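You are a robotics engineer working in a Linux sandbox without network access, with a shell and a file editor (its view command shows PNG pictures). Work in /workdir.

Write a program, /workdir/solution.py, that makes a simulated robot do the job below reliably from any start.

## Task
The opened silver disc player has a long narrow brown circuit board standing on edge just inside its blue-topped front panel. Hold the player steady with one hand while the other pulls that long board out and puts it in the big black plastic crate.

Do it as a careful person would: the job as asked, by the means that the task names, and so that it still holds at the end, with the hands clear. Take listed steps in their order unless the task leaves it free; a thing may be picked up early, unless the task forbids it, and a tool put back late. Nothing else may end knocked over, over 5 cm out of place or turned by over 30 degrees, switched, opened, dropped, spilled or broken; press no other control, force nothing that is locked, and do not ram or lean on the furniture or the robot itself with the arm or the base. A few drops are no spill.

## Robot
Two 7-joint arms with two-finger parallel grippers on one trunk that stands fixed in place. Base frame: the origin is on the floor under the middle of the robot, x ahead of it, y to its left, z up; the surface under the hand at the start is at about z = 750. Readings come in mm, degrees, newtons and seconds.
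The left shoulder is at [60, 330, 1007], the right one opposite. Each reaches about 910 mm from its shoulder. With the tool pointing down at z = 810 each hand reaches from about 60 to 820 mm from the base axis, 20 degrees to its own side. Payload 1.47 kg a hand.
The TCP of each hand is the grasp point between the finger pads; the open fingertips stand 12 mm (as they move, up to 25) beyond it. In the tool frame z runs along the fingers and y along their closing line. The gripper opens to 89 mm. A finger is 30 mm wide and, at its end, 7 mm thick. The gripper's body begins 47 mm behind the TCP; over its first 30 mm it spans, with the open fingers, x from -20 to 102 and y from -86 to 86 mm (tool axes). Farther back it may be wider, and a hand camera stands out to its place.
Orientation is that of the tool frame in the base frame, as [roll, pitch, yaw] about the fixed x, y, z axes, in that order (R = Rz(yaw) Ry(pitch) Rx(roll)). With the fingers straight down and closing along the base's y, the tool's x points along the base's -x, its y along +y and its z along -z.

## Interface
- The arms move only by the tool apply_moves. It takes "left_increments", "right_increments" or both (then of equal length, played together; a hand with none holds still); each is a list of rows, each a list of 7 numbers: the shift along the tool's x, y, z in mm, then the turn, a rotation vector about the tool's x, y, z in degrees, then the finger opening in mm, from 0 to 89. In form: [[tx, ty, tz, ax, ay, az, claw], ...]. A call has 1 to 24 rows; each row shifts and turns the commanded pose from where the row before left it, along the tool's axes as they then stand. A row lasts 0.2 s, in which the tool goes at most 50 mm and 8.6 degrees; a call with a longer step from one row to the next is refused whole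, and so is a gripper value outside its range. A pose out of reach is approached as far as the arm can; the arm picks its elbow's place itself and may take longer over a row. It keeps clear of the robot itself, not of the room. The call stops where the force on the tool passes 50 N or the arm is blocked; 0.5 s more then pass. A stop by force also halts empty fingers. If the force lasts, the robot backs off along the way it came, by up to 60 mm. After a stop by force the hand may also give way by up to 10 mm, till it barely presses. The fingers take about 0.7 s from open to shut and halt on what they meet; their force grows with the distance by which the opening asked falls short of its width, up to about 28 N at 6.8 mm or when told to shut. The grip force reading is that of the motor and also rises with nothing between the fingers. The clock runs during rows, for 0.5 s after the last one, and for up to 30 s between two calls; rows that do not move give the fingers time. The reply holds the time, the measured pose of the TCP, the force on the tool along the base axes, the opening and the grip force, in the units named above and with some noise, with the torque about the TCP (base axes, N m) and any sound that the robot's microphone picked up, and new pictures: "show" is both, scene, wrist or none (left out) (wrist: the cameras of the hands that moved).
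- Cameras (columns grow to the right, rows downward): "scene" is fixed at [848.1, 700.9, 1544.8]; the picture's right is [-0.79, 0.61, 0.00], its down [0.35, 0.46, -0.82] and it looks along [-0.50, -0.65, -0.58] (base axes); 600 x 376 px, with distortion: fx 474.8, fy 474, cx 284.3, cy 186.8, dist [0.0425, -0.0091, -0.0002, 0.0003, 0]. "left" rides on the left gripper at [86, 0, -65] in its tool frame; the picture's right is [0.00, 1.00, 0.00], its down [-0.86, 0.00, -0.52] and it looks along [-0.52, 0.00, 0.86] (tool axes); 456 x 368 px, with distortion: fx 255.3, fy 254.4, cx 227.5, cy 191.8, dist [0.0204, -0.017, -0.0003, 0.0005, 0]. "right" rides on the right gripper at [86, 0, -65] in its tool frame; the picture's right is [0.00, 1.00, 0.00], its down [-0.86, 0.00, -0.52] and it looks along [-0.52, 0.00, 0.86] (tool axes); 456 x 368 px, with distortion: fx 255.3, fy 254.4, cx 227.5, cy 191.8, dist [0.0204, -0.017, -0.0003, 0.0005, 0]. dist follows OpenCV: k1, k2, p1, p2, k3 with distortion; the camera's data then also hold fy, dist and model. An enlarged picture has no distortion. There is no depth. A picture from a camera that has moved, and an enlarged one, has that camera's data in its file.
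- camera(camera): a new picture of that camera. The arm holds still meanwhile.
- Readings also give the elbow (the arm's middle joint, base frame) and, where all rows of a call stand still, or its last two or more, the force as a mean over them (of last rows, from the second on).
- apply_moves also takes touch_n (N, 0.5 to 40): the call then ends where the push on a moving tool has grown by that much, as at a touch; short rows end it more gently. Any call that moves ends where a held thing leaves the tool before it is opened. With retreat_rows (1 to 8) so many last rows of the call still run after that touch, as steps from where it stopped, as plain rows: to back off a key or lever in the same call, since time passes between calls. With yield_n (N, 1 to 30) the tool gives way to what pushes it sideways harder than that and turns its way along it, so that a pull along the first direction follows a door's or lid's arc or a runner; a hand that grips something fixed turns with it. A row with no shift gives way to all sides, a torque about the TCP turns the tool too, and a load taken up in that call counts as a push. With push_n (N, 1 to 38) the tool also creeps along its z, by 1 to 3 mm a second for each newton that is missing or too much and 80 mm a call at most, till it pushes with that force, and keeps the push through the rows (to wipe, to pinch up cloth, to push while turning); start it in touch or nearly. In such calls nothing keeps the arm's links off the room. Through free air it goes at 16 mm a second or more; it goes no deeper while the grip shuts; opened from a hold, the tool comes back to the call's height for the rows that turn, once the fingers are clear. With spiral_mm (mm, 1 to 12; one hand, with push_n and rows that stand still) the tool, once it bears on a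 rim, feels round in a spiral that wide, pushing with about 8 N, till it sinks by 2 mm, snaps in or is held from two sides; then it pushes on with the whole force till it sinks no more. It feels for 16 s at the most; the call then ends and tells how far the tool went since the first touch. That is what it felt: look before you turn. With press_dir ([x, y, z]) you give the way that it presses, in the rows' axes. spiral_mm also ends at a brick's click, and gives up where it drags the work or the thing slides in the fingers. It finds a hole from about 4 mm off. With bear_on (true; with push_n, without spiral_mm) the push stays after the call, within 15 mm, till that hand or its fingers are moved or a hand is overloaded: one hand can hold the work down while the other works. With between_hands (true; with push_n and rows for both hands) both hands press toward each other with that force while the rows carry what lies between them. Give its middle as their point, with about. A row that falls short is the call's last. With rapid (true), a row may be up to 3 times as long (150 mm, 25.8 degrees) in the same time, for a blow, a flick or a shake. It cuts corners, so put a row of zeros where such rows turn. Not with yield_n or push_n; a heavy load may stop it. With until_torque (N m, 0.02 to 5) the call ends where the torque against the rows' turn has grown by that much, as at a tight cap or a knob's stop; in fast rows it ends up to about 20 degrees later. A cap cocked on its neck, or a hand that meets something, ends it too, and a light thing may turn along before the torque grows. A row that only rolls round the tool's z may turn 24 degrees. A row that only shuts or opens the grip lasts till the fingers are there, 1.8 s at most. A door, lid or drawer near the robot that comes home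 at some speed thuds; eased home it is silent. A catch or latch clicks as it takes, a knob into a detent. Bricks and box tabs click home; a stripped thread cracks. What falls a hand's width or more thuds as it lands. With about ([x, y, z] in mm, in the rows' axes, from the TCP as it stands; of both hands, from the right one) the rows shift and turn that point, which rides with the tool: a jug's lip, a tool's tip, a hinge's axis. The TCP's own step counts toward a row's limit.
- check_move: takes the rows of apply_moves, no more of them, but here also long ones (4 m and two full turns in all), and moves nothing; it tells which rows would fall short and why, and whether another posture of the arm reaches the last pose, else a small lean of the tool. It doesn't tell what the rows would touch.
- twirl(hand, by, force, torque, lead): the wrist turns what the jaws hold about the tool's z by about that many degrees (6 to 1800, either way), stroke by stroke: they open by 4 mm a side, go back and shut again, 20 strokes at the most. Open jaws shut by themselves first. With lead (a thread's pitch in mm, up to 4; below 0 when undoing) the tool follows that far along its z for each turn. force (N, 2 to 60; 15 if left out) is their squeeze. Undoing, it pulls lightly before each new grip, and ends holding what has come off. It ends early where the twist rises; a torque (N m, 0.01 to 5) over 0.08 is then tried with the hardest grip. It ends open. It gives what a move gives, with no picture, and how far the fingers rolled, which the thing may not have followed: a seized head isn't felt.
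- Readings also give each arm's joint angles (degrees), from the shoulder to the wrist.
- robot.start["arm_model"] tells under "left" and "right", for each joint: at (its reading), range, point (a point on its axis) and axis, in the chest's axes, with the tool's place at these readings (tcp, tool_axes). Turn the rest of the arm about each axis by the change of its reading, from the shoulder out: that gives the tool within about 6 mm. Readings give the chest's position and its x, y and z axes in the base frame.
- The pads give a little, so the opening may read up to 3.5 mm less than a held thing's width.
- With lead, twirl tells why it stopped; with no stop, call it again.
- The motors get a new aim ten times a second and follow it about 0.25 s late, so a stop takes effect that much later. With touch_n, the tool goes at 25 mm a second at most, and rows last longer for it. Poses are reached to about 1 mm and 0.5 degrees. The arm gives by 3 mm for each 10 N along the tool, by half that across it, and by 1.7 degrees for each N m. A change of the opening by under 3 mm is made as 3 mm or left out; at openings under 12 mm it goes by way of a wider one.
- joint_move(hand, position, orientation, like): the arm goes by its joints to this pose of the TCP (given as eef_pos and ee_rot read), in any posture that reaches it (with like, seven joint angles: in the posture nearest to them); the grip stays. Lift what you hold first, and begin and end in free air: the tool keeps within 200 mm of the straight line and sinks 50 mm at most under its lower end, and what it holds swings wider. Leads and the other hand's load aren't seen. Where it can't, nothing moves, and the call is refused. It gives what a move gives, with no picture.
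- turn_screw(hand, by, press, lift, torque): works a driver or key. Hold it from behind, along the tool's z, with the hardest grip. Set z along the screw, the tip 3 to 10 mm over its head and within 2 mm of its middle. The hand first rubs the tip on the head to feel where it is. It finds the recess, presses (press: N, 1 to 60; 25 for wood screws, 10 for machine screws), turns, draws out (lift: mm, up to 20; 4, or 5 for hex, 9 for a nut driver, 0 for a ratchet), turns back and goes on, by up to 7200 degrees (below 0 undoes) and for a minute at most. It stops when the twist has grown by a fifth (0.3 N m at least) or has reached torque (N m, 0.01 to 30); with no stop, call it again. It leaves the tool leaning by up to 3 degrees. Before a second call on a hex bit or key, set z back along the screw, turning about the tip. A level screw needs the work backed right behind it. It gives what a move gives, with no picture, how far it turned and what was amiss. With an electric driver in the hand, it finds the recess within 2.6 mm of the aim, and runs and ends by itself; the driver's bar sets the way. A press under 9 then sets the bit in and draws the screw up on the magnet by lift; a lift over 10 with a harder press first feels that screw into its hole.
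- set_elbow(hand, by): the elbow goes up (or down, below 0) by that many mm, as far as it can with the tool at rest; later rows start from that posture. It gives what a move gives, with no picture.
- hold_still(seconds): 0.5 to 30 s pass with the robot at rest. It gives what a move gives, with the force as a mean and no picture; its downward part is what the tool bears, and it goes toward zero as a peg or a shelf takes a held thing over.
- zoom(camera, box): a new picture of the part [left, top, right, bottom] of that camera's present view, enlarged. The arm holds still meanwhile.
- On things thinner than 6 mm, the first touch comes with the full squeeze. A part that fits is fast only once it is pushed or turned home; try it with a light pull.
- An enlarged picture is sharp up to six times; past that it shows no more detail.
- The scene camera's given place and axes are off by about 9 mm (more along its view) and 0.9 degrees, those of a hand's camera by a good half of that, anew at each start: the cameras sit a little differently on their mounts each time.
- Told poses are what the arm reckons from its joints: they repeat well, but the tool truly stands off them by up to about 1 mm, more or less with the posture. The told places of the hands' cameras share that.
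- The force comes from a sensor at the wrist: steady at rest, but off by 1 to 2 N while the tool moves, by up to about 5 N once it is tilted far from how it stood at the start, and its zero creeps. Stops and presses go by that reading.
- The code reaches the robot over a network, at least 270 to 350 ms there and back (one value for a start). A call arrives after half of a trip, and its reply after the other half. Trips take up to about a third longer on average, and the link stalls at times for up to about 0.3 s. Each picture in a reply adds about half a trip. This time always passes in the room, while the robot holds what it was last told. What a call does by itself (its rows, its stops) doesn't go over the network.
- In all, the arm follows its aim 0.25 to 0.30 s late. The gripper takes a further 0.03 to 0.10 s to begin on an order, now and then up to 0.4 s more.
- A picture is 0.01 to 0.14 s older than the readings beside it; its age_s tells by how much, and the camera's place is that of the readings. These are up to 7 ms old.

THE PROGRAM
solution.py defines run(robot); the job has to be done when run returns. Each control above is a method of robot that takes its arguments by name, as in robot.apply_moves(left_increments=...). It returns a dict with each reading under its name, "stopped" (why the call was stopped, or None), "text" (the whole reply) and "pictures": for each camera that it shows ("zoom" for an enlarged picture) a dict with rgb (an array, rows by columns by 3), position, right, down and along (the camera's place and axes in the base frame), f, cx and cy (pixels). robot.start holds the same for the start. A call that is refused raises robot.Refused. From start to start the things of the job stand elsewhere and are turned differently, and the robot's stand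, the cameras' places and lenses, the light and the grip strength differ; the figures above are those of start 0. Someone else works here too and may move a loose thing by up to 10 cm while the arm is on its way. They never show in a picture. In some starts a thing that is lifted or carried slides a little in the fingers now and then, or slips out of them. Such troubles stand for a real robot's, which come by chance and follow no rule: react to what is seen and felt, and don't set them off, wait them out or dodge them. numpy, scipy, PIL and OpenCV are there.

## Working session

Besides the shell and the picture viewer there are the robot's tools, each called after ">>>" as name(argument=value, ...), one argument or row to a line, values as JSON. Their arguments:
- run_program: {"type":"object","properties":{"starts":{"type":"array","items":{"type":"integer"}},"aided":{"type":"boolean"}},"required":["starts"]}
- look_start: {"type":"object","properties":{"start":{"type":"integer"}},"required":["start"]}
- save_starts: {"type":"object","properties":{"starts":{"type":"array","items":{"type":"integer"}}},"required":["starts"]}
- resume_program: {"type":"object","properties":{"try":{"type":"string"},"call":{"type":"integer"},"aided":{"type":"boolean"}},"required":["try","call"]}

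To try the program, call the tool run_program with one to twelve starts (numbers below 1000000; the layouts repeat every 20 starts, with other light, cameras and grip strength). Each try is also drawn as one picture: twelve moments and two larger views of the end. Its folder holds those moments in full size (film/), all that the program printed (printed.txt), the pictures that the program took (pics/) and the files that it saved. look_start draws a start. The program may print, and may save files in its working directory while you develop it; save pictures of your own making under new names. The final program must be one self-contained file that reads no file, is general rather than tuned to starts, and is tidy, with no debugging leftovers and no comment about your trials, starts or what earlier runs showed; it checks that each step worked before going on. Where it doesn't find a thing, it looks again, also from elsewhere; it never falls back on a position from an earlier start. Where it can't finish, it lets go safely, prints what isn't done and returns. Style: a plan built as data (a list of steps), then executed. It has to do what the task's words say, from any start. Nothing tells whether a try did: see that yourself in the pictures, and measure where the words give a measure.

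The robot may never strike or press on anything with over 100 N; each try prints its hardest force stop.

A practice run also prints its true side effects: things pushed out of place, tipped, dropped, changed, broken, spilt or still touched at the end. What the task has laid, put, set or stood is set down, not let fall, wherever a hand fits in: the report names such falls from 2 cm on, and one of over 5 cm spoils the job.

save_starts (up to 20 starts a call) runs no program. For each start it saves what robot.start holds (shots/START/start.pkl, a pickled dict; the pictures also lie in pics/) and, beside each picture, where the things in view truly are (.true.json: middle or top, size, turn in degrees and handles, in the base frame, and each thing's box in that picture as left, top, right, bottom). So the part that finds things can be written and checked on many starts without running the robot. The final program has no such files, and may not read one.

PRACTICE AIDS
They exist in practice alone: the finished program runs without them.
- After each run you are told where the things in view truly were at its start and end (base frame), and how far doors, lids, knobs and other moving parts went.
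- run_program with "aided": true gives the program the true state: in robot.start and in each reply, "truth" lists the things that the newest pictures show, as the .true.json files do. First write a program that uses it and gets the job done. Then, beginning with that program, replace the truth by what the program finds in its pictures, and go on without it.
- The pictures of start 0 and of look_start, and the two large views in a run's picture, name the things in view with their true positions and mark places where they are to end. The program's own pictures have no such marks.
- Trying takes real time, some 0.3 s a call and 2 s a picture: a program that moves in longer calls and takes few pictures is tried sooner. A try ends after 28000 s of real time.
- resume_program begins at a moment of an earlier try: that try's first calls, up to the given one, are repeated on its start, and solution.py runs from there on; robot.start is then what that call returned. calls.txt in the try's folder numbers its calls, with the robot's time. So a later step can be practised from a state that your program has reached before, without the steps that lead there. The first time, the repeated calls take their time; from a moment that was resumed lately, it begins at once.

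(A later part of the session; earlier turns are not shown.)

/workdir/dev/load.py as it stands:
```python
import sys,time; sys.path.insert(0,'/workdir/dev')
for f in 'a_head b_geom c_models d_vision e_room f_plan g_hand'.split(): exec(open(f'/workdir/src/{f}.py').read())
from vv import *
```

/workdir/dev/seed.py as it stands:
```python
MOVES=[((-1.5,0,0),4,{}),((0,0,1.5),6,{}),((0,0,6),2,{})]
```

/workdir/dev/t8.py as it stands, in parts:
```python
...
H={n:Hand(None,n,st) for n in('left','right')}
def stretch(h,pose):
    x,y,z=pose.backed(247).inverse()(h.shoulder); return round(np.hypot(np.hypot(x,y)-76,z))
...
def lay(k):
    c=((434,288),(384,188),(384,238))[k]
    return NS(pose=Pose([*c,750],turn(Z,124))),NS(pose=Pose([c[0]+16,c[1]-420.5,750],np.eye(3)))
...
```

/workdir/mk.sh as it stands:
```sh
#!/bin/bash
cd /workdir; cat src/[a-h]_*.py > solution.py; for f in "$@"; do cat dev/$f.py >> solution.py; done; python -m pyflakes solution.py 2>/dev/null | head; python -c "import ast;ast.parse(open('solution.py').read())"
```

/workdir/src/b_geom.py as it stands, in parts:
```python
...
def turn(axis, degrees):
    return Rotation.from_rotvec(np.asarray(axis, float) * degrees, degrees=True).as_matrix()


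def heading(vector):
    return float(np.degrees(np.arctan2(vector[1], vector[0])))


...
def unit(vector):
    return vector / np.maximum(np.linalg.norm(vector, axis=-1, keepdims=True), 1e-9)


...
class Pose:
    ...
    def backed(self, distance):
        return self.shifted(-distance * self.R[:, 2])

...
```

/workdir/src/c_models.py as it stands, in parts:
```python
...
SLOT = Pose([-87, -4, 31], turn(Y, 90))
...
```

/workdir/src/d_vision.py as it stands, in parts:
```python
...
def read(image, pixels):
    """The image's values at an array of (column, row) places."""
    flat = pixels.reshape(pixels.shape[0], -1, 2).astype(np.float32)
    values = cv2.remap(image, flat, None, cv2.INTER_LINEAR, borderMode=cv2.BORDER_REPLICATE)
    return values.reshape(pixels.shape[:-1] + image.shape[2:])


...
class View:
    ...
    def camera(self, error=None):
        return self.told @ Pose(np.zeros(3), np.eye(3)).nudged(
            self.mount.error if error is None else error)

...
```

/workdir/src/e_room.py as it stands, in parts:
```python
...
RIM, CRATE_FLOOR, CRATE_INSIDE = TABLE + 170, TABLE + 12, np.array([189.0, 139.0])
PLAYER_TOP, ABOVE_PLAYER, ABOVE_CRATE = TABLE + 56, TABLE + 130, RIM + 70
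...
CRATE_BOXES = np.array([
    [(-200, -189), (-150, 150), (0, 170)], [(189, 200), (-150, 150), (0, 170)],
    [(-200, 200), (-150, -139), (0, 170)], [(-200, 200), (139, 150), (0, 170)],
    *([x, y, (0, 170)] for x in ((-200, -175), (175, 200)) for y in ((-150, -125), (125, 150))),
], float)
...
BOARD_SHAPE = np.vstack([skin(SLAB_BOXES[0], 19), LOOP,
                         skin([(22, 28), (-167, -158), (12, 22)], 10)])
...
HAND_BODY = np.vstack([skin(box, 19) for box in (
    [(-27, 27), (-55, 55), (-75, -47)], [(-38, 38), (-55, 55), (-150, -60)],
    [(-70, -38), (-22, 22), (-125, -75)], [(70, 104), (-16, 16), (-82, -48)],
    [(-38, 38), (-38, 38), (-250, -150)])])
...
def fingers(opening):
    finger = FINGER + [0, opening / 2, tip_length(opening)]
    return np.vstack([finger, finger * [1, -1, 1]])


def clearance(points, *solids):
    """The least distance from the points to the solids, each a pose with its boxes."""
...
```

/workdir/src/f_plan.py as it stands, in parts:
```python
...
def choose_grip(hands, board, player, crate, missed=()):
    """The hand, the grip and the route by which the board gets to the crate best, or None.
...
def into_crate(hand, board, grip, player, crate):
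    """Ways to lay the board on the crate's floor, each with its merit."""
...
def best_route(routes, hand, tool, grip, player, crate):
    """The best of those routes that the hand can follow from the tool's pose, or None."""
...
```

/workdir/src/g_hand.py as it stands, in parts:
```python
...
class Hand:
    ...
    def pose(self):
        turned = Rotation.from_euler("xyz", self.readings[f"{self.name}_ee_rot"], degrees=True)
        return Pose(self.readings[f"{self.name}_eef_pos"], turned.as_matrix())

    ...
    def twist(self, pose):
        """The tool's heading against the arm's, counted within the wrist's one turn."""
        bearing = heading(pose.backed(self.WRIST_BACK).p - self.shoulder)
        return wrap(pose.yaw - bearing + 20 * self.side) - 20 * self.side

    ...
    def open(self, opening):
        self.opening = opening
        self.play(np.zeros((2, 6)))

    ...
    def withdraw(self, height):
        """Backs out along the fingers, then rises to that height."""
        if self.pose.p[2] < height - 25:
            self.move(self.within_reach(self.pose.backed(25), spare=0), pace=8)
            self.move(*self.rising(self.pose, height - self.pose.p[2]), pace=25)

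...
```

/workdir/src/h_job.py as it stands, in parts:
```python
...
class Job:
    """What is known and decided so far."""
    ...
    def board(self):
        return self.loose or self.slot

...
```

View /workdir/runs/065_start34/film.png

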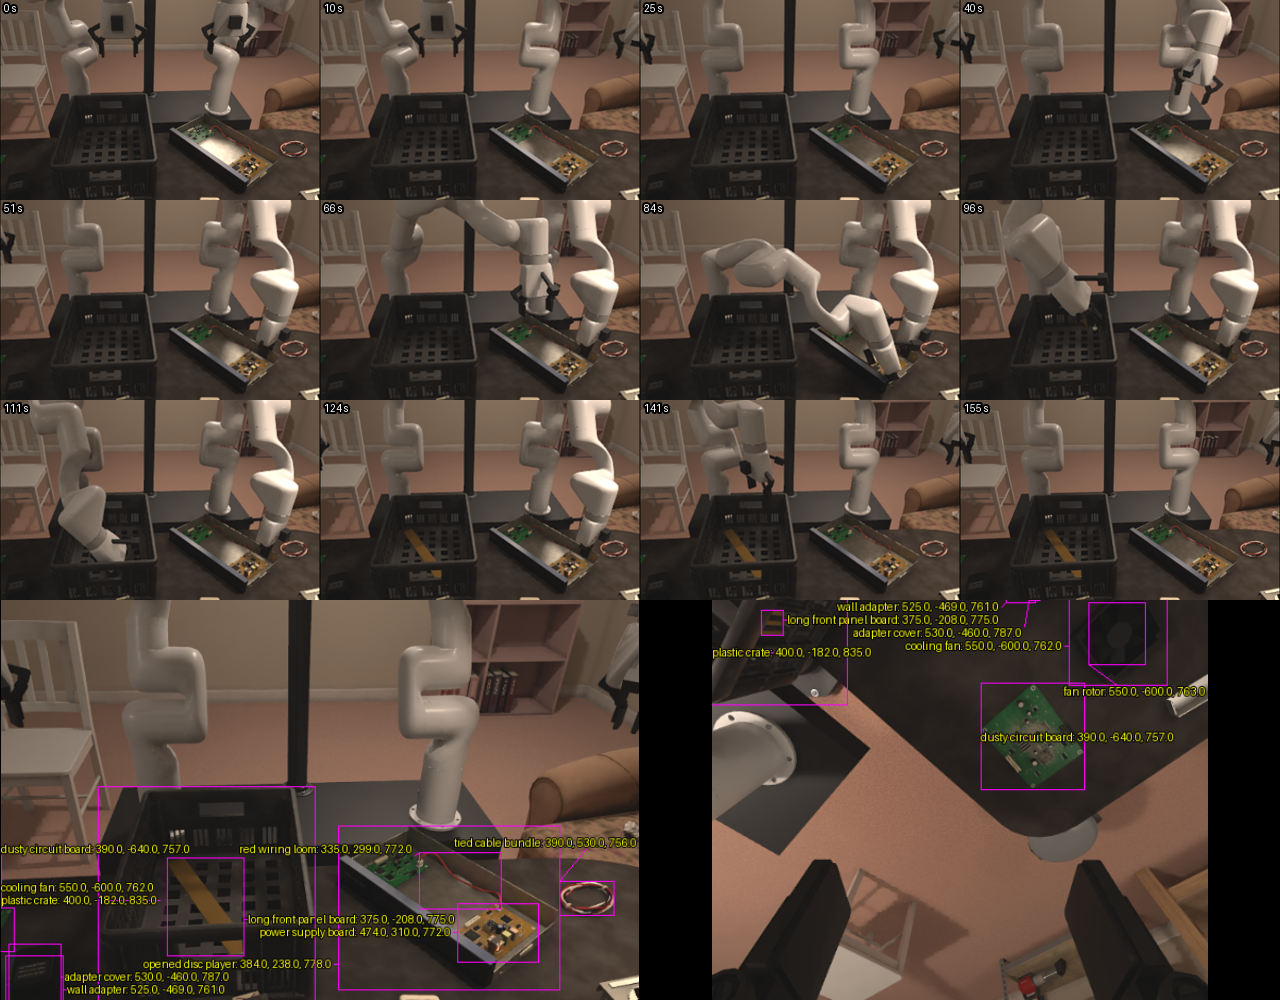

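View /workdir/runs/065_start200/film.png

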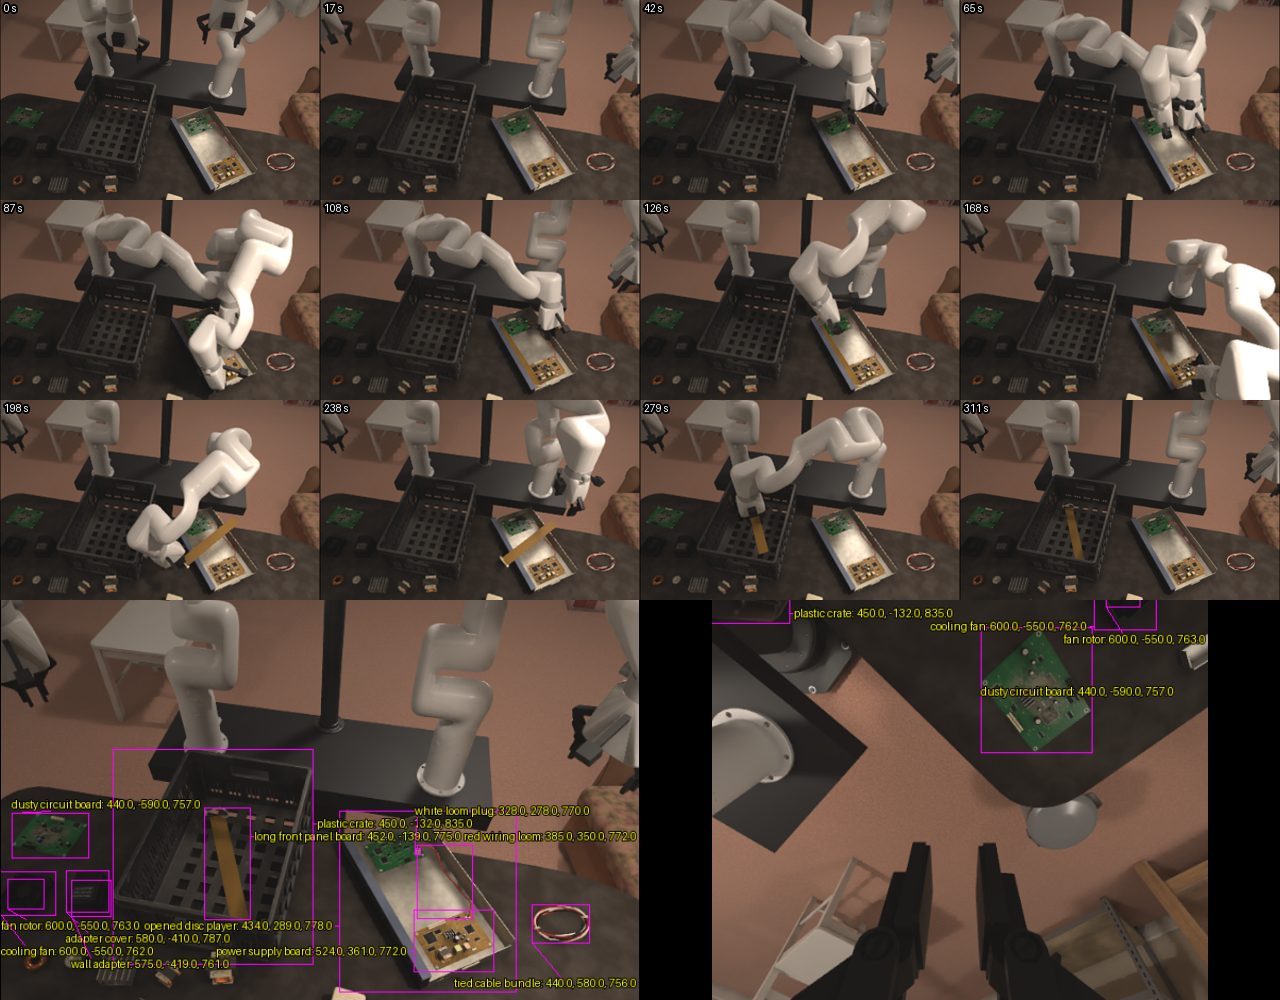

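```bash
cd /workdir && cat dev/t8.py | head -50; cat dev/t29.py | head -40
```

```text
exec(open('/workdir/dev/load.py').read())
from types import SimpleNamespace as NS
np.set_printoptions(precision=0,suppress=True,linewidth=200)
st=pickle.load(open('/workdir/shots/0/start.pkl','rb'))
H={n:Hand(None,n,st) for n in('left','right')}
def stretch(h,pose):
    x,y,z=pose.backed(247).inverse()(h.shoulder); return round(np.hypot(np.hypot(x,y)-76,z))
def show(tag,hs,b,P,C):
    t=time.time(); c=choose_grip(hs,b,P,C)
    if c is None: print(tag,None,round(time.time()-t,1)); return
    h,g,r=c; S=[r.goal.pose@p for p in r.stations]; ib=g.in_hand.inverse()
    z=ib.R[:,2]; a=np.degrees(np.arctan2(z@LOOP_WAY,z@X)); x,y,zz=g.in_hand(LOOP).T; cv=np.minimum(15-abs(x),25-zz)
    info=f'loop tilt{a:.0f} bite{np.clip(cv,0,8).sum():.0f} bend{np.sqrt(np.linalg.eigvalsh(np.cov(x[cv>0],zz[cv>0]))[0]):.1f} roll{(g.pose@g.in_hand).gap(b)[1]:.0f}' if g.on_loop else f'w{g.widths[0]} at{ib.p[1]:.0f}'
    ev=np.vstack([g.in_hand(BOARD_SHAPE),fingers(g.opening),HAND_BODY]); L=S[-1]@g.in_hand
    print(tag,h.name,f'm{g.merit:.0f}',info,f'op{g.opening:.0f} room{clearance(g.pose(fingers(g.opening)),(P.pose,PLAYER_BOXES),(b,SLAB_BOXES)):.1f} st{stretch(h,g.pose)} tw{h.twist(g.pose):.0f}','|','crate' if r.goal is C else 'PLAYER',f'tw{h.twist(S[-1]):.0f} st{stretch(h,S[0])} lean{np.degrees(np.arcsin(L.R[2,2]*.9999)):.0f}',min(round(clearance(p(ev),(C.pose,CRATE_BOXES))) for p in S),f'{time.time()-t:.0f}s')
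def lay(k):
    c=((434,288),(384,188),(384,238))[k]
    return NS(pose=Pose([*c,750],turn(Z,124))),NS(pose=Pose([c[0]+16,c[1]-420.5,750],np.eye(3)))
def B(p,x,y):
    x=unit(np.array(x,float)); y=np.array(y,float); y=unit(y-x*(x@y)); return Pose(p,np.column_stack([x,y,np.cross(x,y)]))
CASES={'slot':SLOT,'17':B([-82,5,27],[.37,-.04,-.93],[0,1,-.04]),'46':B([-70,-4.1,17.2],[.73,0,-.69],[0,1,0]),'65':B([-66.9,-1.3,18.9],[.91,0,-.42],[-.02,1,-.04]),
'flatfront':B([-67,-36.2,18.3],[1,-.01,-.05],[.01,1,-.06]),'flat45':B([-45.2,-34.4,19.2],[.99,-.16,-.01],[.16,.99,-.06]),'propped':B([-143.6,55.8,46],[.51,-.84,.17],[.81,.54,.24]),
'diag':B([-22.1,31.5,38.3],[.87,.43,-.24],[-.41,.9,.12]),'table':B([-168.8,57.5,.9],[.99,-.12,-.01],[.12,.99,0]),'table2':B([-155.3,55.1,1],[.98,-.21,0],[.21,.98,0]),'byPanel':B([-130,10,1],[1,0,0],[0,1,0]),'wall':B([-52.8,24.1,39.8],[1,.02,-.04],[-.02,1,.01])}
for L in range(20,61,5): CASES[f'L{L}']=B([-84+19*np.sin(np.radians(L)),-4,3.5+19*np.cos(np.radians(L))],[np.sin(np.radians(L)),0,-np.cos(np.radians(L))],[0,1,0])
CASES['skew']=B([-60.9,-3.8,27],[-.24,-.05,-.96],[-.1,.99,-.03]); CASES['h36']=B([-77,29,44],[.59,.07,-.81],[0,1,.09]); CASES['h37']=B([-65,19,43],[.6,.03,-.8],[.07,.99,.09])
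def job(a):
    import io,contextlib
    k,tag=a; P,C=lay(k); o=io.StringIO()
    with contextlib.redirect_stdout(o): show(f'L{k} {tag}',[H['right'],H['left']],P.pose@CASES[tag],P,C)
    return o.getvalue()
if __name__=='__main__':
    import multiprocessing as mp
    with mp.Pool(2) as p: print(''.join(p.map(job,[(k,t) for t in (sys.argv[1:] or CASES) for k in range(3)],1)))
exec(open('/workdir/dev/t8.py').read().split("if __name__")[0])
exec(open('/workdir/src/h_job.py').read())
def case(seed):
    rng=np.random.default_rng(seed); k=seed%3; which=(seed//3)%2
    while True:
        P,C=lay(k); d=rng.uniform(50,100)*turn(Z,rng.uniform(0,360))@X
        T=(P,C)[which]; T.pose=T.pose.shifted(d).turned(Z,rng.uniform(-15,15))
        if clearance(P.pose(skin([(-108,102),(-175,175),(0,56)],20)),(C.pose,np.array([[(-200,200),(-150,150),(0,170)]],float)))>10: break
    job=Job(NS(start=st)); job.player,job.crate=P,C
    try: share_work(job); r=f'{job.worker.name} m{job.grip.merit:.0f} {"crate" if job.route.goal is C else "PLAYER"}'
    except Setback as e: r='FAIL holds '+str([bool(choose_hold(h,P.pose)) for h in job.hands])+' grips '+str([bool(choose_grip([h],job.board,P,C)) for h in job.hands])
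    return f'L{k} {"PC"[which]} {d[:2]} yaw{T.pose.yaw:.0f} {r}'
if __name__=='__main__':
    import multiprocessing as mp
    with mp.Pool(2) as p: R=p.map(case,range(60),1)
    print('\n'.join(sorted(R)))
```

```bash
cd /workdir && cat > dev/t42.py <<'E'
exec(open('/workdir/dev/t8.py').read().split("if __name__")[0])
def layings(board):
    along = board.R[:, 1]
    level = turn(unit(np.cross(Z, along)), np.degrees(np.arcsin(along[2]))) @ board.R
    return [turn(Z, spin) @ level @ turn(Y, ROLL) for spin in range(-180, 180, 3)]
for k in range(3):
    P,C=lay(k); b=P.pose@SLOT; ROLL=0
    h,g,r=choose_grip([H['right'],H['left']],b,P,C)
    for ROLL in (-60,-48,-36,-24,-12,0,12,24,36):
        opts=list(into_crate(h,g.pose@g.in_hand,g,P,C))
        r=best_route(into_crate,h,g.pose,g,P,C)
        if r is None: print(k,h.name,ROLL,len(opts),None); continue
        S=[C.pose@p for p in r.stations]; L=S[-1]@g.in_hand
        ev=np.vstack([g.in_hand(BOARD_SHAPE),fingers(g.opening),HAND_BODY])
        print(k,h.name,ROLL,len(opts),'lean %.0f'%np.degrees(np.arcsin(L.R[2,2])),'room',[round(clearance(p(ev),(C.pose,CRATE_BOXES))) for p in S],'st',[stretch(h,p) for p in S],'tw %.0f'%h.twist(S[-1]),'tooltilt %.0f'%np.degrees(np.arccos(-S[-1].R[2,2])),'com above floor %.0f'%(L.p[2]-CRATE_FLOOR), 'finger above floor %.0f'%(S[-1](fingers(g.opening+10))[:,2].min()-CRATE_FLOOR), 'wrist',S[-1].backed(247).p,'yaw %.0f'%heading(L.R[:,1]))
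E
python dev/t42.py
```

```text
0 left -60 0 None
0 left -48 0 None
0 left -36 0 None
0 left -24 5 lean 24 room [72, 7, 13, 11] st [415, 389, 395, 401] tw -43 tooltilt 46 com above floor 21 finger above floor 21 wrist [307. -45. 985.] yaw 37
0 left -12 8 lean 12 room [82, 19, 17, 17] st [449, 412, 409, 406] tw -48 tooltilt 35 com above floor 25 finger above floor 24 wrist [ 335.  -53. 1018.] yaw 28
0 left 0 15 lean 0 room [78, 26, 16, 15] st [500, 457, 440, 431] tw -47 tooltilt 25 com above floor 28 finger above floor 25 wrist [ 355.  -78. 1039.] yaw 25
0 left 12 16 lean -12 room [77, 23, 16, 13] st [640, 600, 613, 603] tw 124 tooltilt 17 com above floor 32 finger above floor 23 wrist [ 533. -154. 1051.] yaw -158
0 left 24 10 lean -24 room [73, 16, 13, 13] st [600, 561, 574, 565] tw 118 tooltilt 15 com above floor 35 finger above floor 20 wrist [ 517. -117. 1050.] yaw -164
0 left 36 10 lean -36 room [71, 13, 12, 12] st [560, 524, 543, 536] tw 113 tooltilt 21 com above floor 36 finger above floor 13 wrist [ 509.  -79. 1036.] yaw -167
1 right -60 0 None
1 right -48 0 None
1 right -36 0 None
1 right -24 5 lean 24 room [72, 7, 13, 11] st [487, 453, 415, 409] tw 79 tooltilt 46 com above floor 21 finger above floor 21 wrist [ 543. -320.  985.] yaw -143
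1 right -12 9 lean 12 room [82, 19, 17, 17] st [467, 424, 390, 379] tw 75 tooltilt 35 com above floor 25 finger above floor 24 wrist [ 515. -312. 1018.] yaw -152
1 right 0 15 lean 0 room [78, 26, 16, 15] st [458, 409, 375, 362] tw 73 tooltilt 25 com above floor 28 finger above floor 25 wrist [ 495. -287. 1039.] yaw -155
1 right 12 13 lean -12 room [75, 19, 14, 14] st [453, 400, 365, 351] tw 66 tooltilt 17 com above floor 32 finger above floor 23 wrist [ 478. -258. 1051.] yaw -161
1 right 24 10 lean -24 room [73, 16, 13, 13] st [453, 400, 362, 349] tw 58 tooltilt 15 com above floor 35 finger above floor 20 wrist [ 467. -217. 1050.] yaw -164
1 right 36 10 lean -36 room [71, 13, 12, 12] st [456, 407, 365, 353] tw 50 tooltilt 21 com above floor 36 finger above floor 13 wrist [ 459. -179. 1036.] yaw -167
2 right -60 0 None
2 right -48 0 None
2 right -36 0 None
2 right -24 5 lean 24 room [72, 7, 13, 11] st [489, 456, 417, 412] tw 73 tooltilt 46 com above floor 21 finger above floor 21 wrist [ 543. -270.  985.] yaw -143
2 right -12 8 lean 12 room [82, 19, 17, 17] st [471, 429, 393, 384] tw 69 tooltilt 35 com above floor 25 finger above floor 24 wrist [ 515. -262. 1018.] yaw -152
2 right 0 15 lean 0 room [78, 26, 16, 15] st [466, 418, 382, 370] tw 67 tooltilt 25 com above floor 28 finger above floor 25 wrist [ 495. -237. 1039.] yaw -155
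2 right 12 13 lean -12 room [75, 19, 14, 14] st [465, 414, 376, 363] tw 59 tooltilt 17 com above floor 32 finger above floor 23 wrist [ 478. -208. 1051.] yaw -161
2 right 24 9 lean -24 room [73, 16, 13, 13] st [470, 419, 378, 365] tw 52 tooltilt 15 com above floor 35 finger above floor 20 wrist [ 467. -167. 1050.] yaw -164
2 right 36 10 lean -36 room [71, 13, 12, 12] st [478, 431, 384, 373] tw 44 tooltilt 21 com above floor 36 finger above floor 13 wrist [ 459. -129. 1036.] yaw -167
```

```bash
cd /workdir && sed -n 36,50p runs/065_start34/calls.txt; cat > dev/x9.py <<'E'

def run(robot):
    job = Job(robot); h = job.hands[1]; h.opening = 0
    def show(tag):
        r = robot.camera(camera='right'); T = r.get('truth') or []
        T = [(t['centre'], t['yaw'], t['tilt']) for t in (T['things'] if isinstance(T, dict) else T) if 'panel b' in t['name']]
        print(tag, h.pose.p.round(1), h.force, h.width, T, [l for l in h.readings['text'].split('\n') if 'heard' in l])
    show('start')
    for o in STAGES:
        h.open(o); show(o)
    h.withdraw(ABOVE_CRATE); show('out')
E
echo "STAGES=[14,24]" > dev/seed.py; ./mk.sh seed x9
```

```text
36 91.2 s apply_moves
37 91.5 s camera
38 96.3 s apply_moves
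39 96.7 s camera
40 98.9 s apply_moves
41 105.4 s apply_moves
42 110.0 s apply_moves
43 111.0 s apply_moves
44 112.9 s apply_moves
45 114.5 s apply_moves
46 117.2 s apply_moves
47 120.3 s apply_moves
48 121.9 s joint_move
49 124.3 s apply_moves
50 125.9 s apply_moves
```

>>> resume_program(
  try="065_start34",
  call=43,
  aided=true,
)

```text
start 34: the program ran to its end; ended at 121 s after 8 calls; force stops 0; side effects: disc player is still touched; long front panel board was let fall 2 cm into its place; picture: runs/066_start34/film.png
truly, at the start (base frame, mm): opened disc player middle [384.0, 238.0, 778.0], turned 124.0 degrees; long front panel board middle [433.0, 180.0, 781.0], turned 124.0 degrees; plastic crate middle [400.0, -183.0, 835.0], turned 180.0 degrees; white loom plug middle [278.0, 227.0, 770.0], turned 124.0 degrees; red wiring loom middle [334.0, 299.0, 772.0]; green logic board middle [281.0, 176.0, 766.0], turned 124.0 degrees; power supply board middle [474.0, 310.0, 772.0], turned 124.0 degrees
truly, at the end (base frame, mm): opened disc player middle [384.0, 238.0, 778.0], turned 124.0 degrees; long front panel board middle [376.0, -212.0, 775.0], turned 133.0 degrees; plastic crate middle [400.0, -182.0, 835.0], turned -180.0 degrees; power supply board middle [475.0, 310.0, 772.0], turned 124.0 degrees; red wiring loom middle [335.0, 299.0, 772.0]; tied cable bundle middle [390.0, 530.0, 756.0], turned 115.0 degrees; white loom plug middle [278.0, 228.0, 770.0], turned 124.0 degrees; medium transformer middle [630.0, -130.0, 774.0], turned 105.0 degrees; green logic board middle [281.0, 177.0, 766.0], turned 124.0 degrees; small transformer middle [660.0, -230.0, 767.0], turned 70.0 degrees; video tape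 mechanism middle [733.0, 502.0, 807.0], turned 99.0 degrees; case screw middle [716.0, -211.0, 753.0], turned -140.0 degrees; case screw middle [742.0, -184.0, 753.0], turned 165.0 degrees; case screw middle [710.0, -265.0, 753.0], turned -20.0 degrees; medium heat sink middle [670.0, -330.0, 765.0], turned 100.0 degrees; case screw middle [740.0, -238.0, 753.0], turned 110.0 degrees
truly, parts that move: fan rotor turns from 0 (shut) to 360 (open) degrees: 0 at the start, 0 to 0 on the way, 0 at the end
start [ 511.6 -119.3  815.3] [-0.9 -1.   3.6] 4.3 [([369.0, -190.0, 798.0], 114.0, 14)] []
14 [ 512.  -119.6  815.4] [-0.3 -0.3 -0.3] 13.9 [([376.0, -212.0, 775.0], 133.0, 90)] []
24 [ 511.8 -118.8  815.6] [-0.3 -0.3 -0.2] 24.0 [([376.0, -212.0, 775.0], 133.0, 90)] []
out [ 511.6 -133.9  990.9] [-0.3 -0.2 -0.3] 24.0 [([376.0, -212.0, 775.0], 133.0, 90)] []
```

```bash
cd /workdir && ./mk.sh && md5sum solution.py
```

```text
2bd38d5f0dbb2401f56bb6c3f3c87e7c  solution.py
```

>>> run_program(
  starts=[220,37,39,42,49,44,240,51,46,53,48,260],
)

```text
start 220: the program ran to its end; ended at 167 s after 63 calls; force stops 0; side effects: none; picture: runs/067_start220/film.png
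truly, at the start (base frame, mm): opened disc player middle [434.0, 288.0, 778.0], turned 124.0 degrees; long front panel board middle [483.0, 230.0, 781.0], turned 124.0 degrees; plastic crate middle [450.0, -132.0, 835.0], turned -180.0 degrees; white loom plug middle [327.0, 277.0, 770.0], turned 124.0 degrees; green logic board middle [330.0, 226.0, 766.0], turned 124.0 degrees
truly, at the end (base frame, mm): opened disc player middle [433.0, 289.0, 778.0], turned 124.0 degrees; long front panel board middle [476.0, -107.0, 774.0], turned -83.0 degrees; plastic crate middle [450.0, -132.0, 835.0], turned -180.0 degrees; tied cable bundle middle [440.0, 580.0, 756.0], turned 115.0 degrees; dusty circuit board middle [440.0, -590.0, 757.0], turned 87.0 degrees; red wiring loom middle [384.0, 350.0, 772.0]; adapter cover middle [580.0, -410.0, 787.0], turned 102.0 degrees; white loom plug middle [327.0, 279.0, 770.0], turned 124.0 degrees; power supply board middle [524.0, 361.0, 772.0], turned 124.0 degrees; fan rotor middle [600.0, -550.0, 763.0], turned to 0.0 degrees (shut 0.0, open 360.0); cooling fan middle [600.0, -550.0, 762.0], turned 90.0 degrees; wall adapter middle [575.0, -419.0, 761.0], turned 102.0 degrees
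truly, parts that move: fan rotor turns from 0 (shut) to 360 (open) degrees: 0 at the start, 0 to 0 on the way, 0 at the end
Done: the board lies in the crate.

start 37: the program ran to its end; ended at 155 s after 62 calls; force stops 0; side effects: none; picture: runs/067_start37/film.png
truly, at the start (base frame, mm): opened disc player middle [384.0, 238.0, 778.0], turned 124.0 degrees; long front panel board middle [433.0, 180.0, 781.0], turned 124.0 degrees; plastic crate middle [400.0, -183.0, 835.0], turned 180.0 degrees; white loom plug middle [278.0, 227.0, 770.0], turned 124.0 degrees
truly, at the end (base frame, mm): opened disc player middle [385.0, 237.0, 778.0], turned 124.0 degrees; long front panel board middle [373.0, -207.0, 774.0], turned 99.0 degrees; plastic crate middle [400.0, -182.0, 835.0], turned 180.0 degrees; tied cable bundle middle [390.0, 530.0, 756.0], turned 115.0 degrees; adapter cover middle [530.0, -460.0, 787.0], turned 102.0 degrees; dusty circuit board middle [390.0, -640.0, 757.0], turned 87.0 degrees; wall adapter middle [525.0, -469.0, 761.0], turned 102.0 degrees; red wiring loom middle [335.0, 298.0, 772.0]; fan rotor middle [550.0, -600.0, 763.0], turned to 0.0 degrees (shut 0.0, open 360.0); cooling fan middle [550.0, -600.0, 762.0], turned 90.0 degrees; power supply board middle [475.0, 309.0, 772.0], turned 124.0 degrees
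truly, parts that move: fan rotor turns from 0 (shut) to 360 (open) degrees: 0 at the start, 0 to 0 on the way, 0 at the end
Done: the board lies in the crate.

start 39: the program ran to its end; ended at 151 s after 62 calls; force stops 0; side effects: none; picture: runs/067_start39/film.png
truly, at the start (base frame, mm): opened disc player middle [384.0, 238.0, 778.0], turned 124.0 degrees; long front panel board middle [433.0, 180.0, 781.0], turned 124.0 degrees; plastic crate middle [400.0, -182.0, 835.0], turned -180.0 degrees
truly, at the end (base frame, mm): opened disc player middle [384.0, 238.0, 778.0], turned 124.0 degrees; long front panel board middle [381.0, -217.0, 774.0], turned 96.0 degrees; plastic crate middle [400.0, -182.0, 835.0], turned -180.0 degrees; tied cable bundle middle [390.0, 530.0, 756.0], turned 115.0 degrees; adapter cover middle [530.0, -460.0, 787.0], turned 102.0 degrees; dusty circuit board middle [390.0, -640.0, 757.0], turned 87.0 degrees; wall adapter middle [525.0, -469.0, 761.0], turned 102.0 degrees; red wiring loom middle [334.0, 299.0, 772.0]; fan rotor middle [550.0, -600.0, 763.0], turned to 0.0 degrees (shut 0.0, open 360.0); cooling fan middle [550.0, -600.0, 762.0], turned 90.0 degrees; power supply board middle [473.0, 311.0, 772.0], turned 124.0 degrees
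truly, parts that move: fan rotor turns from 0 (shut) to 360 (open) degrees: 0 at the start, 0 to 0 on the way, 0 at the end
Done: the board lies in the crate.

start 42: the program ran to its end; ended at 151 s after 62 calls; force stops 0; side effects: none; picture: runs/067_start42/film.png
truly, at the start (base frame, mm): opened disc player middle [384.0, 238.0, 778.0], turned 124.0 degrees; long front panel board middle [433.0, 180.0, 781.0], turned 124.0 degrees; plastic crate middle [400.0, -182.0, 835.0], turned -180.0 degrees; white loom plug middle [277.0, 227.0, 770.0], turned 124.0 degrees; red wiring loom middle [334.0, 299.0, 772.0]; green logic board middle [281.0, 176.0, 766.0], turned 124.0 degrees
truly, at the end (base frame, mm): opened disc player middle [384.0, 237.0, 778.0], turned 124.0 degrees; long front panel board middle [375.0, -209.0, 774.0], turned 98.0 degrees; plastic crate middle [400.0, -182.0, 835.0], turned -180.0 degrees; tied cable bundle middle [390.0, 530.0, 756.0], turned 115.0 degrees; adapter cover middle [530.0, -460.0, 787.0], turned 102.0 degrees; dusty circuit board middle [390.0, -640.0, 757.0], turned 87.0 degrees; wall adapter middle [525.0, -469.0, 761.0], turned 102.0 degrees; red wiring loom middle [336.0, 298.0, 772.0]; fan rotor middle [550.0, -600.0, 763.0], turned to 0.0 degrees (shut 0.0, open 360.0); cooling fan middle [550.0, -600.0, 762.0], turned 90.0 degrees; power supply board middle [475.0, 309.0, 772.0], turned 124.0 degrees
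truly, parts that move: fan rotor turns from 0 (shut) to 360 (open) degrees: 0 at the start, 0 to 0 on the way, 0 at the end
Done: the board lies in the crate.

start 49: the program ran to its end; ended at 302 s after 121 calls; force stops 0; side effects: none; picture: runs/067_start49/film.png
truly, at the start (base frame, mm): opened disc player middle [384.0, 188.0, 778.0], turned 124.0 degrees; long front panel board middle [433.0, 130.0, 781.0], turned 124.0 degrees; plastic crate middle [400.0, -232.0, 835.0], turned -180.0 degrees; white loom plug middle [277.0, 177.0, 770.0], turned 124.0 degrees; red wiring loom middle [334.0, 249.0, 772.0]; green logic board middle [281.0, 126.0, 766.0], turned 124.0 degrees; power supply board middle [474.0, 260.0, 772.0], turned 124.0 degrees
truly, at the end (base frame, mm): opened disc player middle [383.0, 188.0, 778.0], turned 124.0 degrees; long front panel board middle [397.0, -227.0, 775.0], turned -121.0 degrees; plastic crate middle [400.0, -232.0, 835.0], turned -180.0 degrees; tied cable bundle middle [390.0, 480.0, 756.0], turned 115.0 degrees; adapter cover middle [530.0, -510.0, 787.0], turned 102.0 degrees; wall adapter middle [526.0, -519.0, 761.0], turned 102.0 degrees; dusty circuit board middle [390.0, -690.0, 757.0], turned 87.0 degrees; fan rotor middle [550.0, -650.0, 763.0], turned to 0.0 degrees (shut 0.0, open 360.0); cooling fan middle [550.0, -650.0, 762.0], turned 90.0 degrees; red wiring loom middle [334.0, 248.0, 772.0]
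truly, parts that move: fan rotor turns from 0 (shut) to 360 (open) degrees: 0 at the start, 0 to 0 on the way, 0 at the end
Could not pull the board out: the board has slipped out of the fingers.
Could not see the board in the crate: it lies elsewhere.
Could not see the board in the crate: it lies elsewhere.
Done: the board lies in the crate.

start 44: the program ran to its end; ended at 158 s after 62 calls; force stops 0; side effects: none; picture: runs/067_start44/film.png
truly, at the start (base frame, mm): opened disc player middle [384.0, 238.0, 778.0], turned 124.0 degrees; long front panel board middle [433.0, 180.0, 781.0], turned 124.0 degrees; plastic crate middle [400.0, -183.0, 835.0], turned 180.0 degrees; white loom plug middle [278.0, 227.0, 770.0], turned 124.0 degrees; green logic board middle [281.0, 176.0, 766.0], turned 124.0 degrees; red wiring loom middle [334.0, 299.0, 772.0]; power supply board middle [474.0, 310.0, 772.0], turned 124.0 degrees
truly, at the end (base frame, mm): opened disc player middle [384.0, 238.0, 778.0], turned 124.0 degrees; long front panel board middle [373.0, -204.0, 774.0], turned 98.0 degrees; plastic crate middle [400.0, -182.0, 835.0], turned 180.0 degrees; tied cable bundle middle [390.0, 530.0, 756.0], turned 115.0 degrees; adapter cover middle [530.0, -460.0, 787.0], turned 102.0 degrees; dusty circuit board middle [390.0, -640.0, 757.0], turned 87.0 degrees; wall adapter middle [525.0, -469.0, 761.0], turned 102.0 degrees; red wiring loom middle [334.0, 299.0, 772.0]; fan rotor middle [550.0, -600.0, 763.0], turned to 0.0 degrees (shut 0.0, open 360.0); cooling fan middle [550.0, -600.0, 762.0], turned 90.0 degrees; power supply board middle [474.0, 311.0, 772.0], turned 124.0 degrees
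truly, parts that move: fan rotor turns from 0 (shut) to 360 (open) degrees: 0 at the start, 0 to 0 on the way, 0 at the end
Done: the board lies in the crate.

start 240: the program ran to its end; ended at 167 s after 67 calls; force stops 0; side effects: none; picture: runs/067_start240/film.png
truly, at the start (base frame, mm): opened disc player middle [434.0, 288.0, 778.0], turned 124.0 degrees; long front panel board middle [483.0, 230.0, 781.0], turned 124.0 degrees; plastic crate middle [450.0, -132.0, 835.0], turned -180.0 degrees; white loom plug middle [327.0, 277.0, 770.0], turned 124.0 degrees; green logic board middle [330.0, 226.0, 766.0], turned 124.0 degrees; red wiring loom middle [384.0, 349.0, 772.0]
truly, at the end (base frame, mm): opened disc player middle [434.0, 289.0, 778.0], turned 124.0 degrees; long front panel board middle [479.0, -92.0, 774.0], turned -84.0 degrees; plastic crate middle [450.0, -132.0, 835.0], turned -180.0 degrees; tied cable bundle middle [440.0, 580.0, 756.0], turned 115.0 degrees; dusty circuit board middle [440.0, -590.0, 757.0], turned 87.0 degrees; red wiring loom middle [385.0, 350.0, 772.0]; adapter cover middle [580.0, -410.0, 787.0], turned 102.0 degrees; power supply board middle [524.0, 361.0, 772.0], turned 124.0 degrees; fan rotor middle [600.0, -550.0, 763.0], turned to 0.0 degrees (shut 0.0, open 360.0); cooling fan middle [600.0, -550.0, 762.0], turned 90.0 degrees; wall adapter middle [575.0, -419.0, 761.0], turned 102.0 degrees
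truly, parts that move: fan rotor turns from 0 (shut) to 360 (open) degrees: 0 at the start, 0 to 0 on the way, 0 at the end
Could not carry the board: the board has swung in the fingers.
Done: the board lies in the crate.

start 51: the program ran to its end; ended at 154 s after 62 calls; force stops 0; side effects: none; picture: runs/067_start51/film.png
truly, at the start (base frame, mm): opened disc player middle [384.0, 188.0, 778.0], turned 124.0 degrees; long front panel board middle [433.0, 130.0, 781.0], turned 124.0 degrees; plastic crate middle [400.0, -232.0, 835.0], turned -180.0 degrees; white loom plug middle [277.0, 177.0, 770.0], turned 124.0 degrees; red wiring loom middle [334.0, 249.0, 772.0]; green logic board middle [281.0, 126.0, 766.0], turned 124.0 degrees
truly, at the end (base frame, mm): opened disc player middle [384.0, 188.0, 778.0], turned 124.0 degrees; long front panel board middle [376.0, -263.0, 775.0], turned 132.0 degrees; plastic crate middle [400.0, -232.0, 835.0], turned -180.0 degrees; tied cable bundle middle [390.0, 480.0, 756.0], turned 115.0 degrees; adapter cover middle [530.0, -510.0, 787.0], turned 102.0 degrees; wall adapter middle [526.0, -519.0, 761.0], turned 102.0 degrees; dusty circuit board middle [390.0, -690.0, 757.0], turned 87.0 degrees; fan rotor middle [550.0, -650.0, 763.0], turned to 0.0 degrees (shut 0.0, open 360.0); cooling fan middle [550.0, -650.0, 762.0], turned 90.0 degrees; red wiring loom middle [334.0, 248.0, 772.0]
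truly, parts that move: fan rotor turns from 0 (shut) to 360 (open) degrees: 0 at the start, 0 to 0 on the way, 0 at the end
Done: the board lies in the crate.

start 46: the program ran to its end; ended at 155 s after 62 calls; force stops 0; side effects: none; picture: runs/067_start46/film.png
truly, at the start (base frame, mm): opened disc player middle [384.0, 238.0, 778.0], turned 124.0 degrees; long front panel board middle [433.0, 180.0, 781.0], turned 124.0 degrees; plastic crate middle [400.0, -183.0, 835.0], turned 180.0 degrees; white loom plug middle [278.0, 227.0, 770.0], turned 124.0 degrees; red wiring loom middle [334.0, 299.0, 772.0]; green logic board middle [281.0, 176.0, 766.0], turned 124.0 degrees; power supply board middle [474.0, 310.0, 772.0], turned 124.0 degrees
truly, at the end (base frame, mm): opened disc player middle [383.0, 238.0, 778.0], turned 124.0 degrees; long front panel board middle [374.0, -207.0, 774.0], turned 96.0 degrees; plastic crate middle [400.0, -182.0, 835.0], turned 180.0 degrees; tied cable bundle middle [390.0, 530.0, 756.0], turned 115.0 degrees; adapter cover middle [530.0, -460.0, 787.0], turned 102.0 degrees; dusty circuit board middle [390.0, -640.0, 757.0], turned 87.0 degrees; wall adapter middle [525.0, -469.0, 761.0], turned 102.0 degrees; red wiring loom middle [334.0, 299.0, 772.0]; fan rotor middle [550.0, -600.0, 763.0], turned to 0.0 degrees (shut 0.0, open 360.0); cooling fan middle [550.0, -600.0, 762.0], turned 90.0 degrees; power supply board middle [473.0, 310.0, 772.0], turned 124.0 degrees
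truly, parts that move: fan rotor turns from 0 (shut) to 360 (open) degrees: 0 at the start, 0 to 0 on the way, 0 at the end
Done: the board lies in the crate.

start 53: the program ran to its end; ended at 151 s after 62 calls; force stops 0; side effects: none; picture: runs/067_start53/film.png
truly, at the start (base frame, mm): opened disc player middle [384.0, 188.0, 778.0], turned 124.0 degrees; long front panel board middle [433.0, 130.0, 781.0], turned 124.0 degrees; plastic crate middle [400.0, -232.0, 835.0], turned -180.0 degrees
truly, at the end (base frame, mm): opened disc player middle [384.0, 188.0, 778.0], turned 124.0 degrees; long front panel board middle [378.0, -264.0, 774.0], turned 96.0 degrees; plastic crate middle [400.0, -232.0, 835.0], turned -180.0 degrees; tied cable bundle middle [390.0, 480.0, 756.0], turned 115.0 degrees; adapter cover middle [530.0, -510.0, 787.0], turned 102.0 degrees; wall adapter middle [526.0, -519.0, 761.0], turned 102.0 degrees; dusty circuit board middle [390.0, -690.0, 757.0], turned 87.0 degrees; fan rotor middle [550.0, -650.0, 763.0], turned to 0.0 degrees (shut 0.0, open 360.0); cooling fan middle [550.0, -650.0, 762.0], turned 90.0 degrees; red wiring loom middle [335.0, 249.0, 772.0]
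truly, parts that move: fan rotor turns from 0 (shut) to 360 (open) degrees: 0 at the start, 0 to 0 on the way, 0 at the end
Done: the board lies in the crate.

start 48: the program ran to its end; ended at 151 s after 62 calls; force stops 0; side effects: none; picture: runs/067_start48/film.png
truly, at the start (base frame, mm): opened disc player middle [384.0, 238.0, 778.0], turned 124.0 degrees; long front panel board middle [433.0, 180.0, 781.0], turned 124.0 degrees; plastic crate middle [400.0, -183.0, 835.0], turned 180.0 degrees; medium transformer middle [630.0, -130.0, 774.0], turned 105.0 degrees
truly, at the end (base frame, mm): opened disc player middle [385.0, 237.0, 778.0], turned 124.0 degrees; long front panel board middle [373.0, -207.0, 774.0], turned 96.0 degrees; plastic crate middle [400.0, -182.0, 835.0], turned 180.0 degrees; tied cable bundle middle [390.0, 530.0, 756.0], turned 115.0 degrees; adapter cover middle [530.0, -460.0, 787.0], turned 102.0 degrees; dusty circuit board middle [390.0, -640.0, 757.0], turned 87.0 degrees; wall adapter middle [525.0, -469.0, 761.0], turned 102.0 degrees; red wiring loom middle [336.0, 298.0, 772.0]; fan rotor middle [550.0, -600.0, 763.0], turned to 0.0 degrees (shut 0.0, open 360.0); cooling fan middle [550.0, -600.0, 762.0], turned 90.0 degrees; power supply board middle [475.0, 308.0, 772.0], turned 124.0 degrees
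truly, parts that move: fan rotor turns from 0 (shut) to 360 (open) degrees: 0 at the start, 0 to 0 on the way, 0 at the end
Done: the board lies in the crate.

start 260: the program ran to its end; ended at 165 s after 63 calls; force stops 0; side effects: none; picture: runs/067_start260/film.png
truly, at the start (base frame, mm): opened disc player middle [434.0, 288.0, 778.0], turned 124.0 degrees; long front panel board middle [483.0, 230.0, 781.0], turned 124.0 degrees; plastic crate middle [450.0, -133.0, 835.0], turned 180.0 degrees; white loom plug middle [328.0, 277.0, 770.0], turned 124.0 degrees; red wiring loom middle [384.0, 349.0, 772.0]; green logic board middle [331.0, 226.0, 766.0], turned 124.0 degrees; power supply board middle [524.0, 360.0, 772.0], turned 124.0 degrees
truly, at the end (base frame, mm): opened disc player middle [434.0, 290.0, 778.0], turned 124.0 degrees; long front panel board middle [476.0, -105.0, 774.0], turned -82.0 degrees; plastic crate middle [450.0, -133.0, 835.0], turned -180.0 degrees; tied cable bundle middle [440.0, 580.0, 756.0], turned 115.0 degrees; dusty circuit board middle [440.0, -590.0, 757.0], turned 87.0 degrees; red wiring loom middle [385.0, 350.0, 772.0]; adapter cover middle [580.0, -410.0, 787.0], turned 102.0 degrees; power supply board middle [524.0, 362.0, 772.0], turned 124.0 degrees; fan rotor middle [600.0, -550.0, 763.0], turned to 0.0 degrees (shut 0.0, open 360.0); cooling fan middle [600.0, -550.0, 762.0], turned 90.0 degrees; wall adapter middle [575.0, -419.0, 761.0], turned 102.0 degrees
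truly, parts that move: fan rotor turns from 0 (shut) to 360 (open) degrees: 0 at the start, 0 to 0 on the way, 0 at the end
Done: the board lies in the crate.
```

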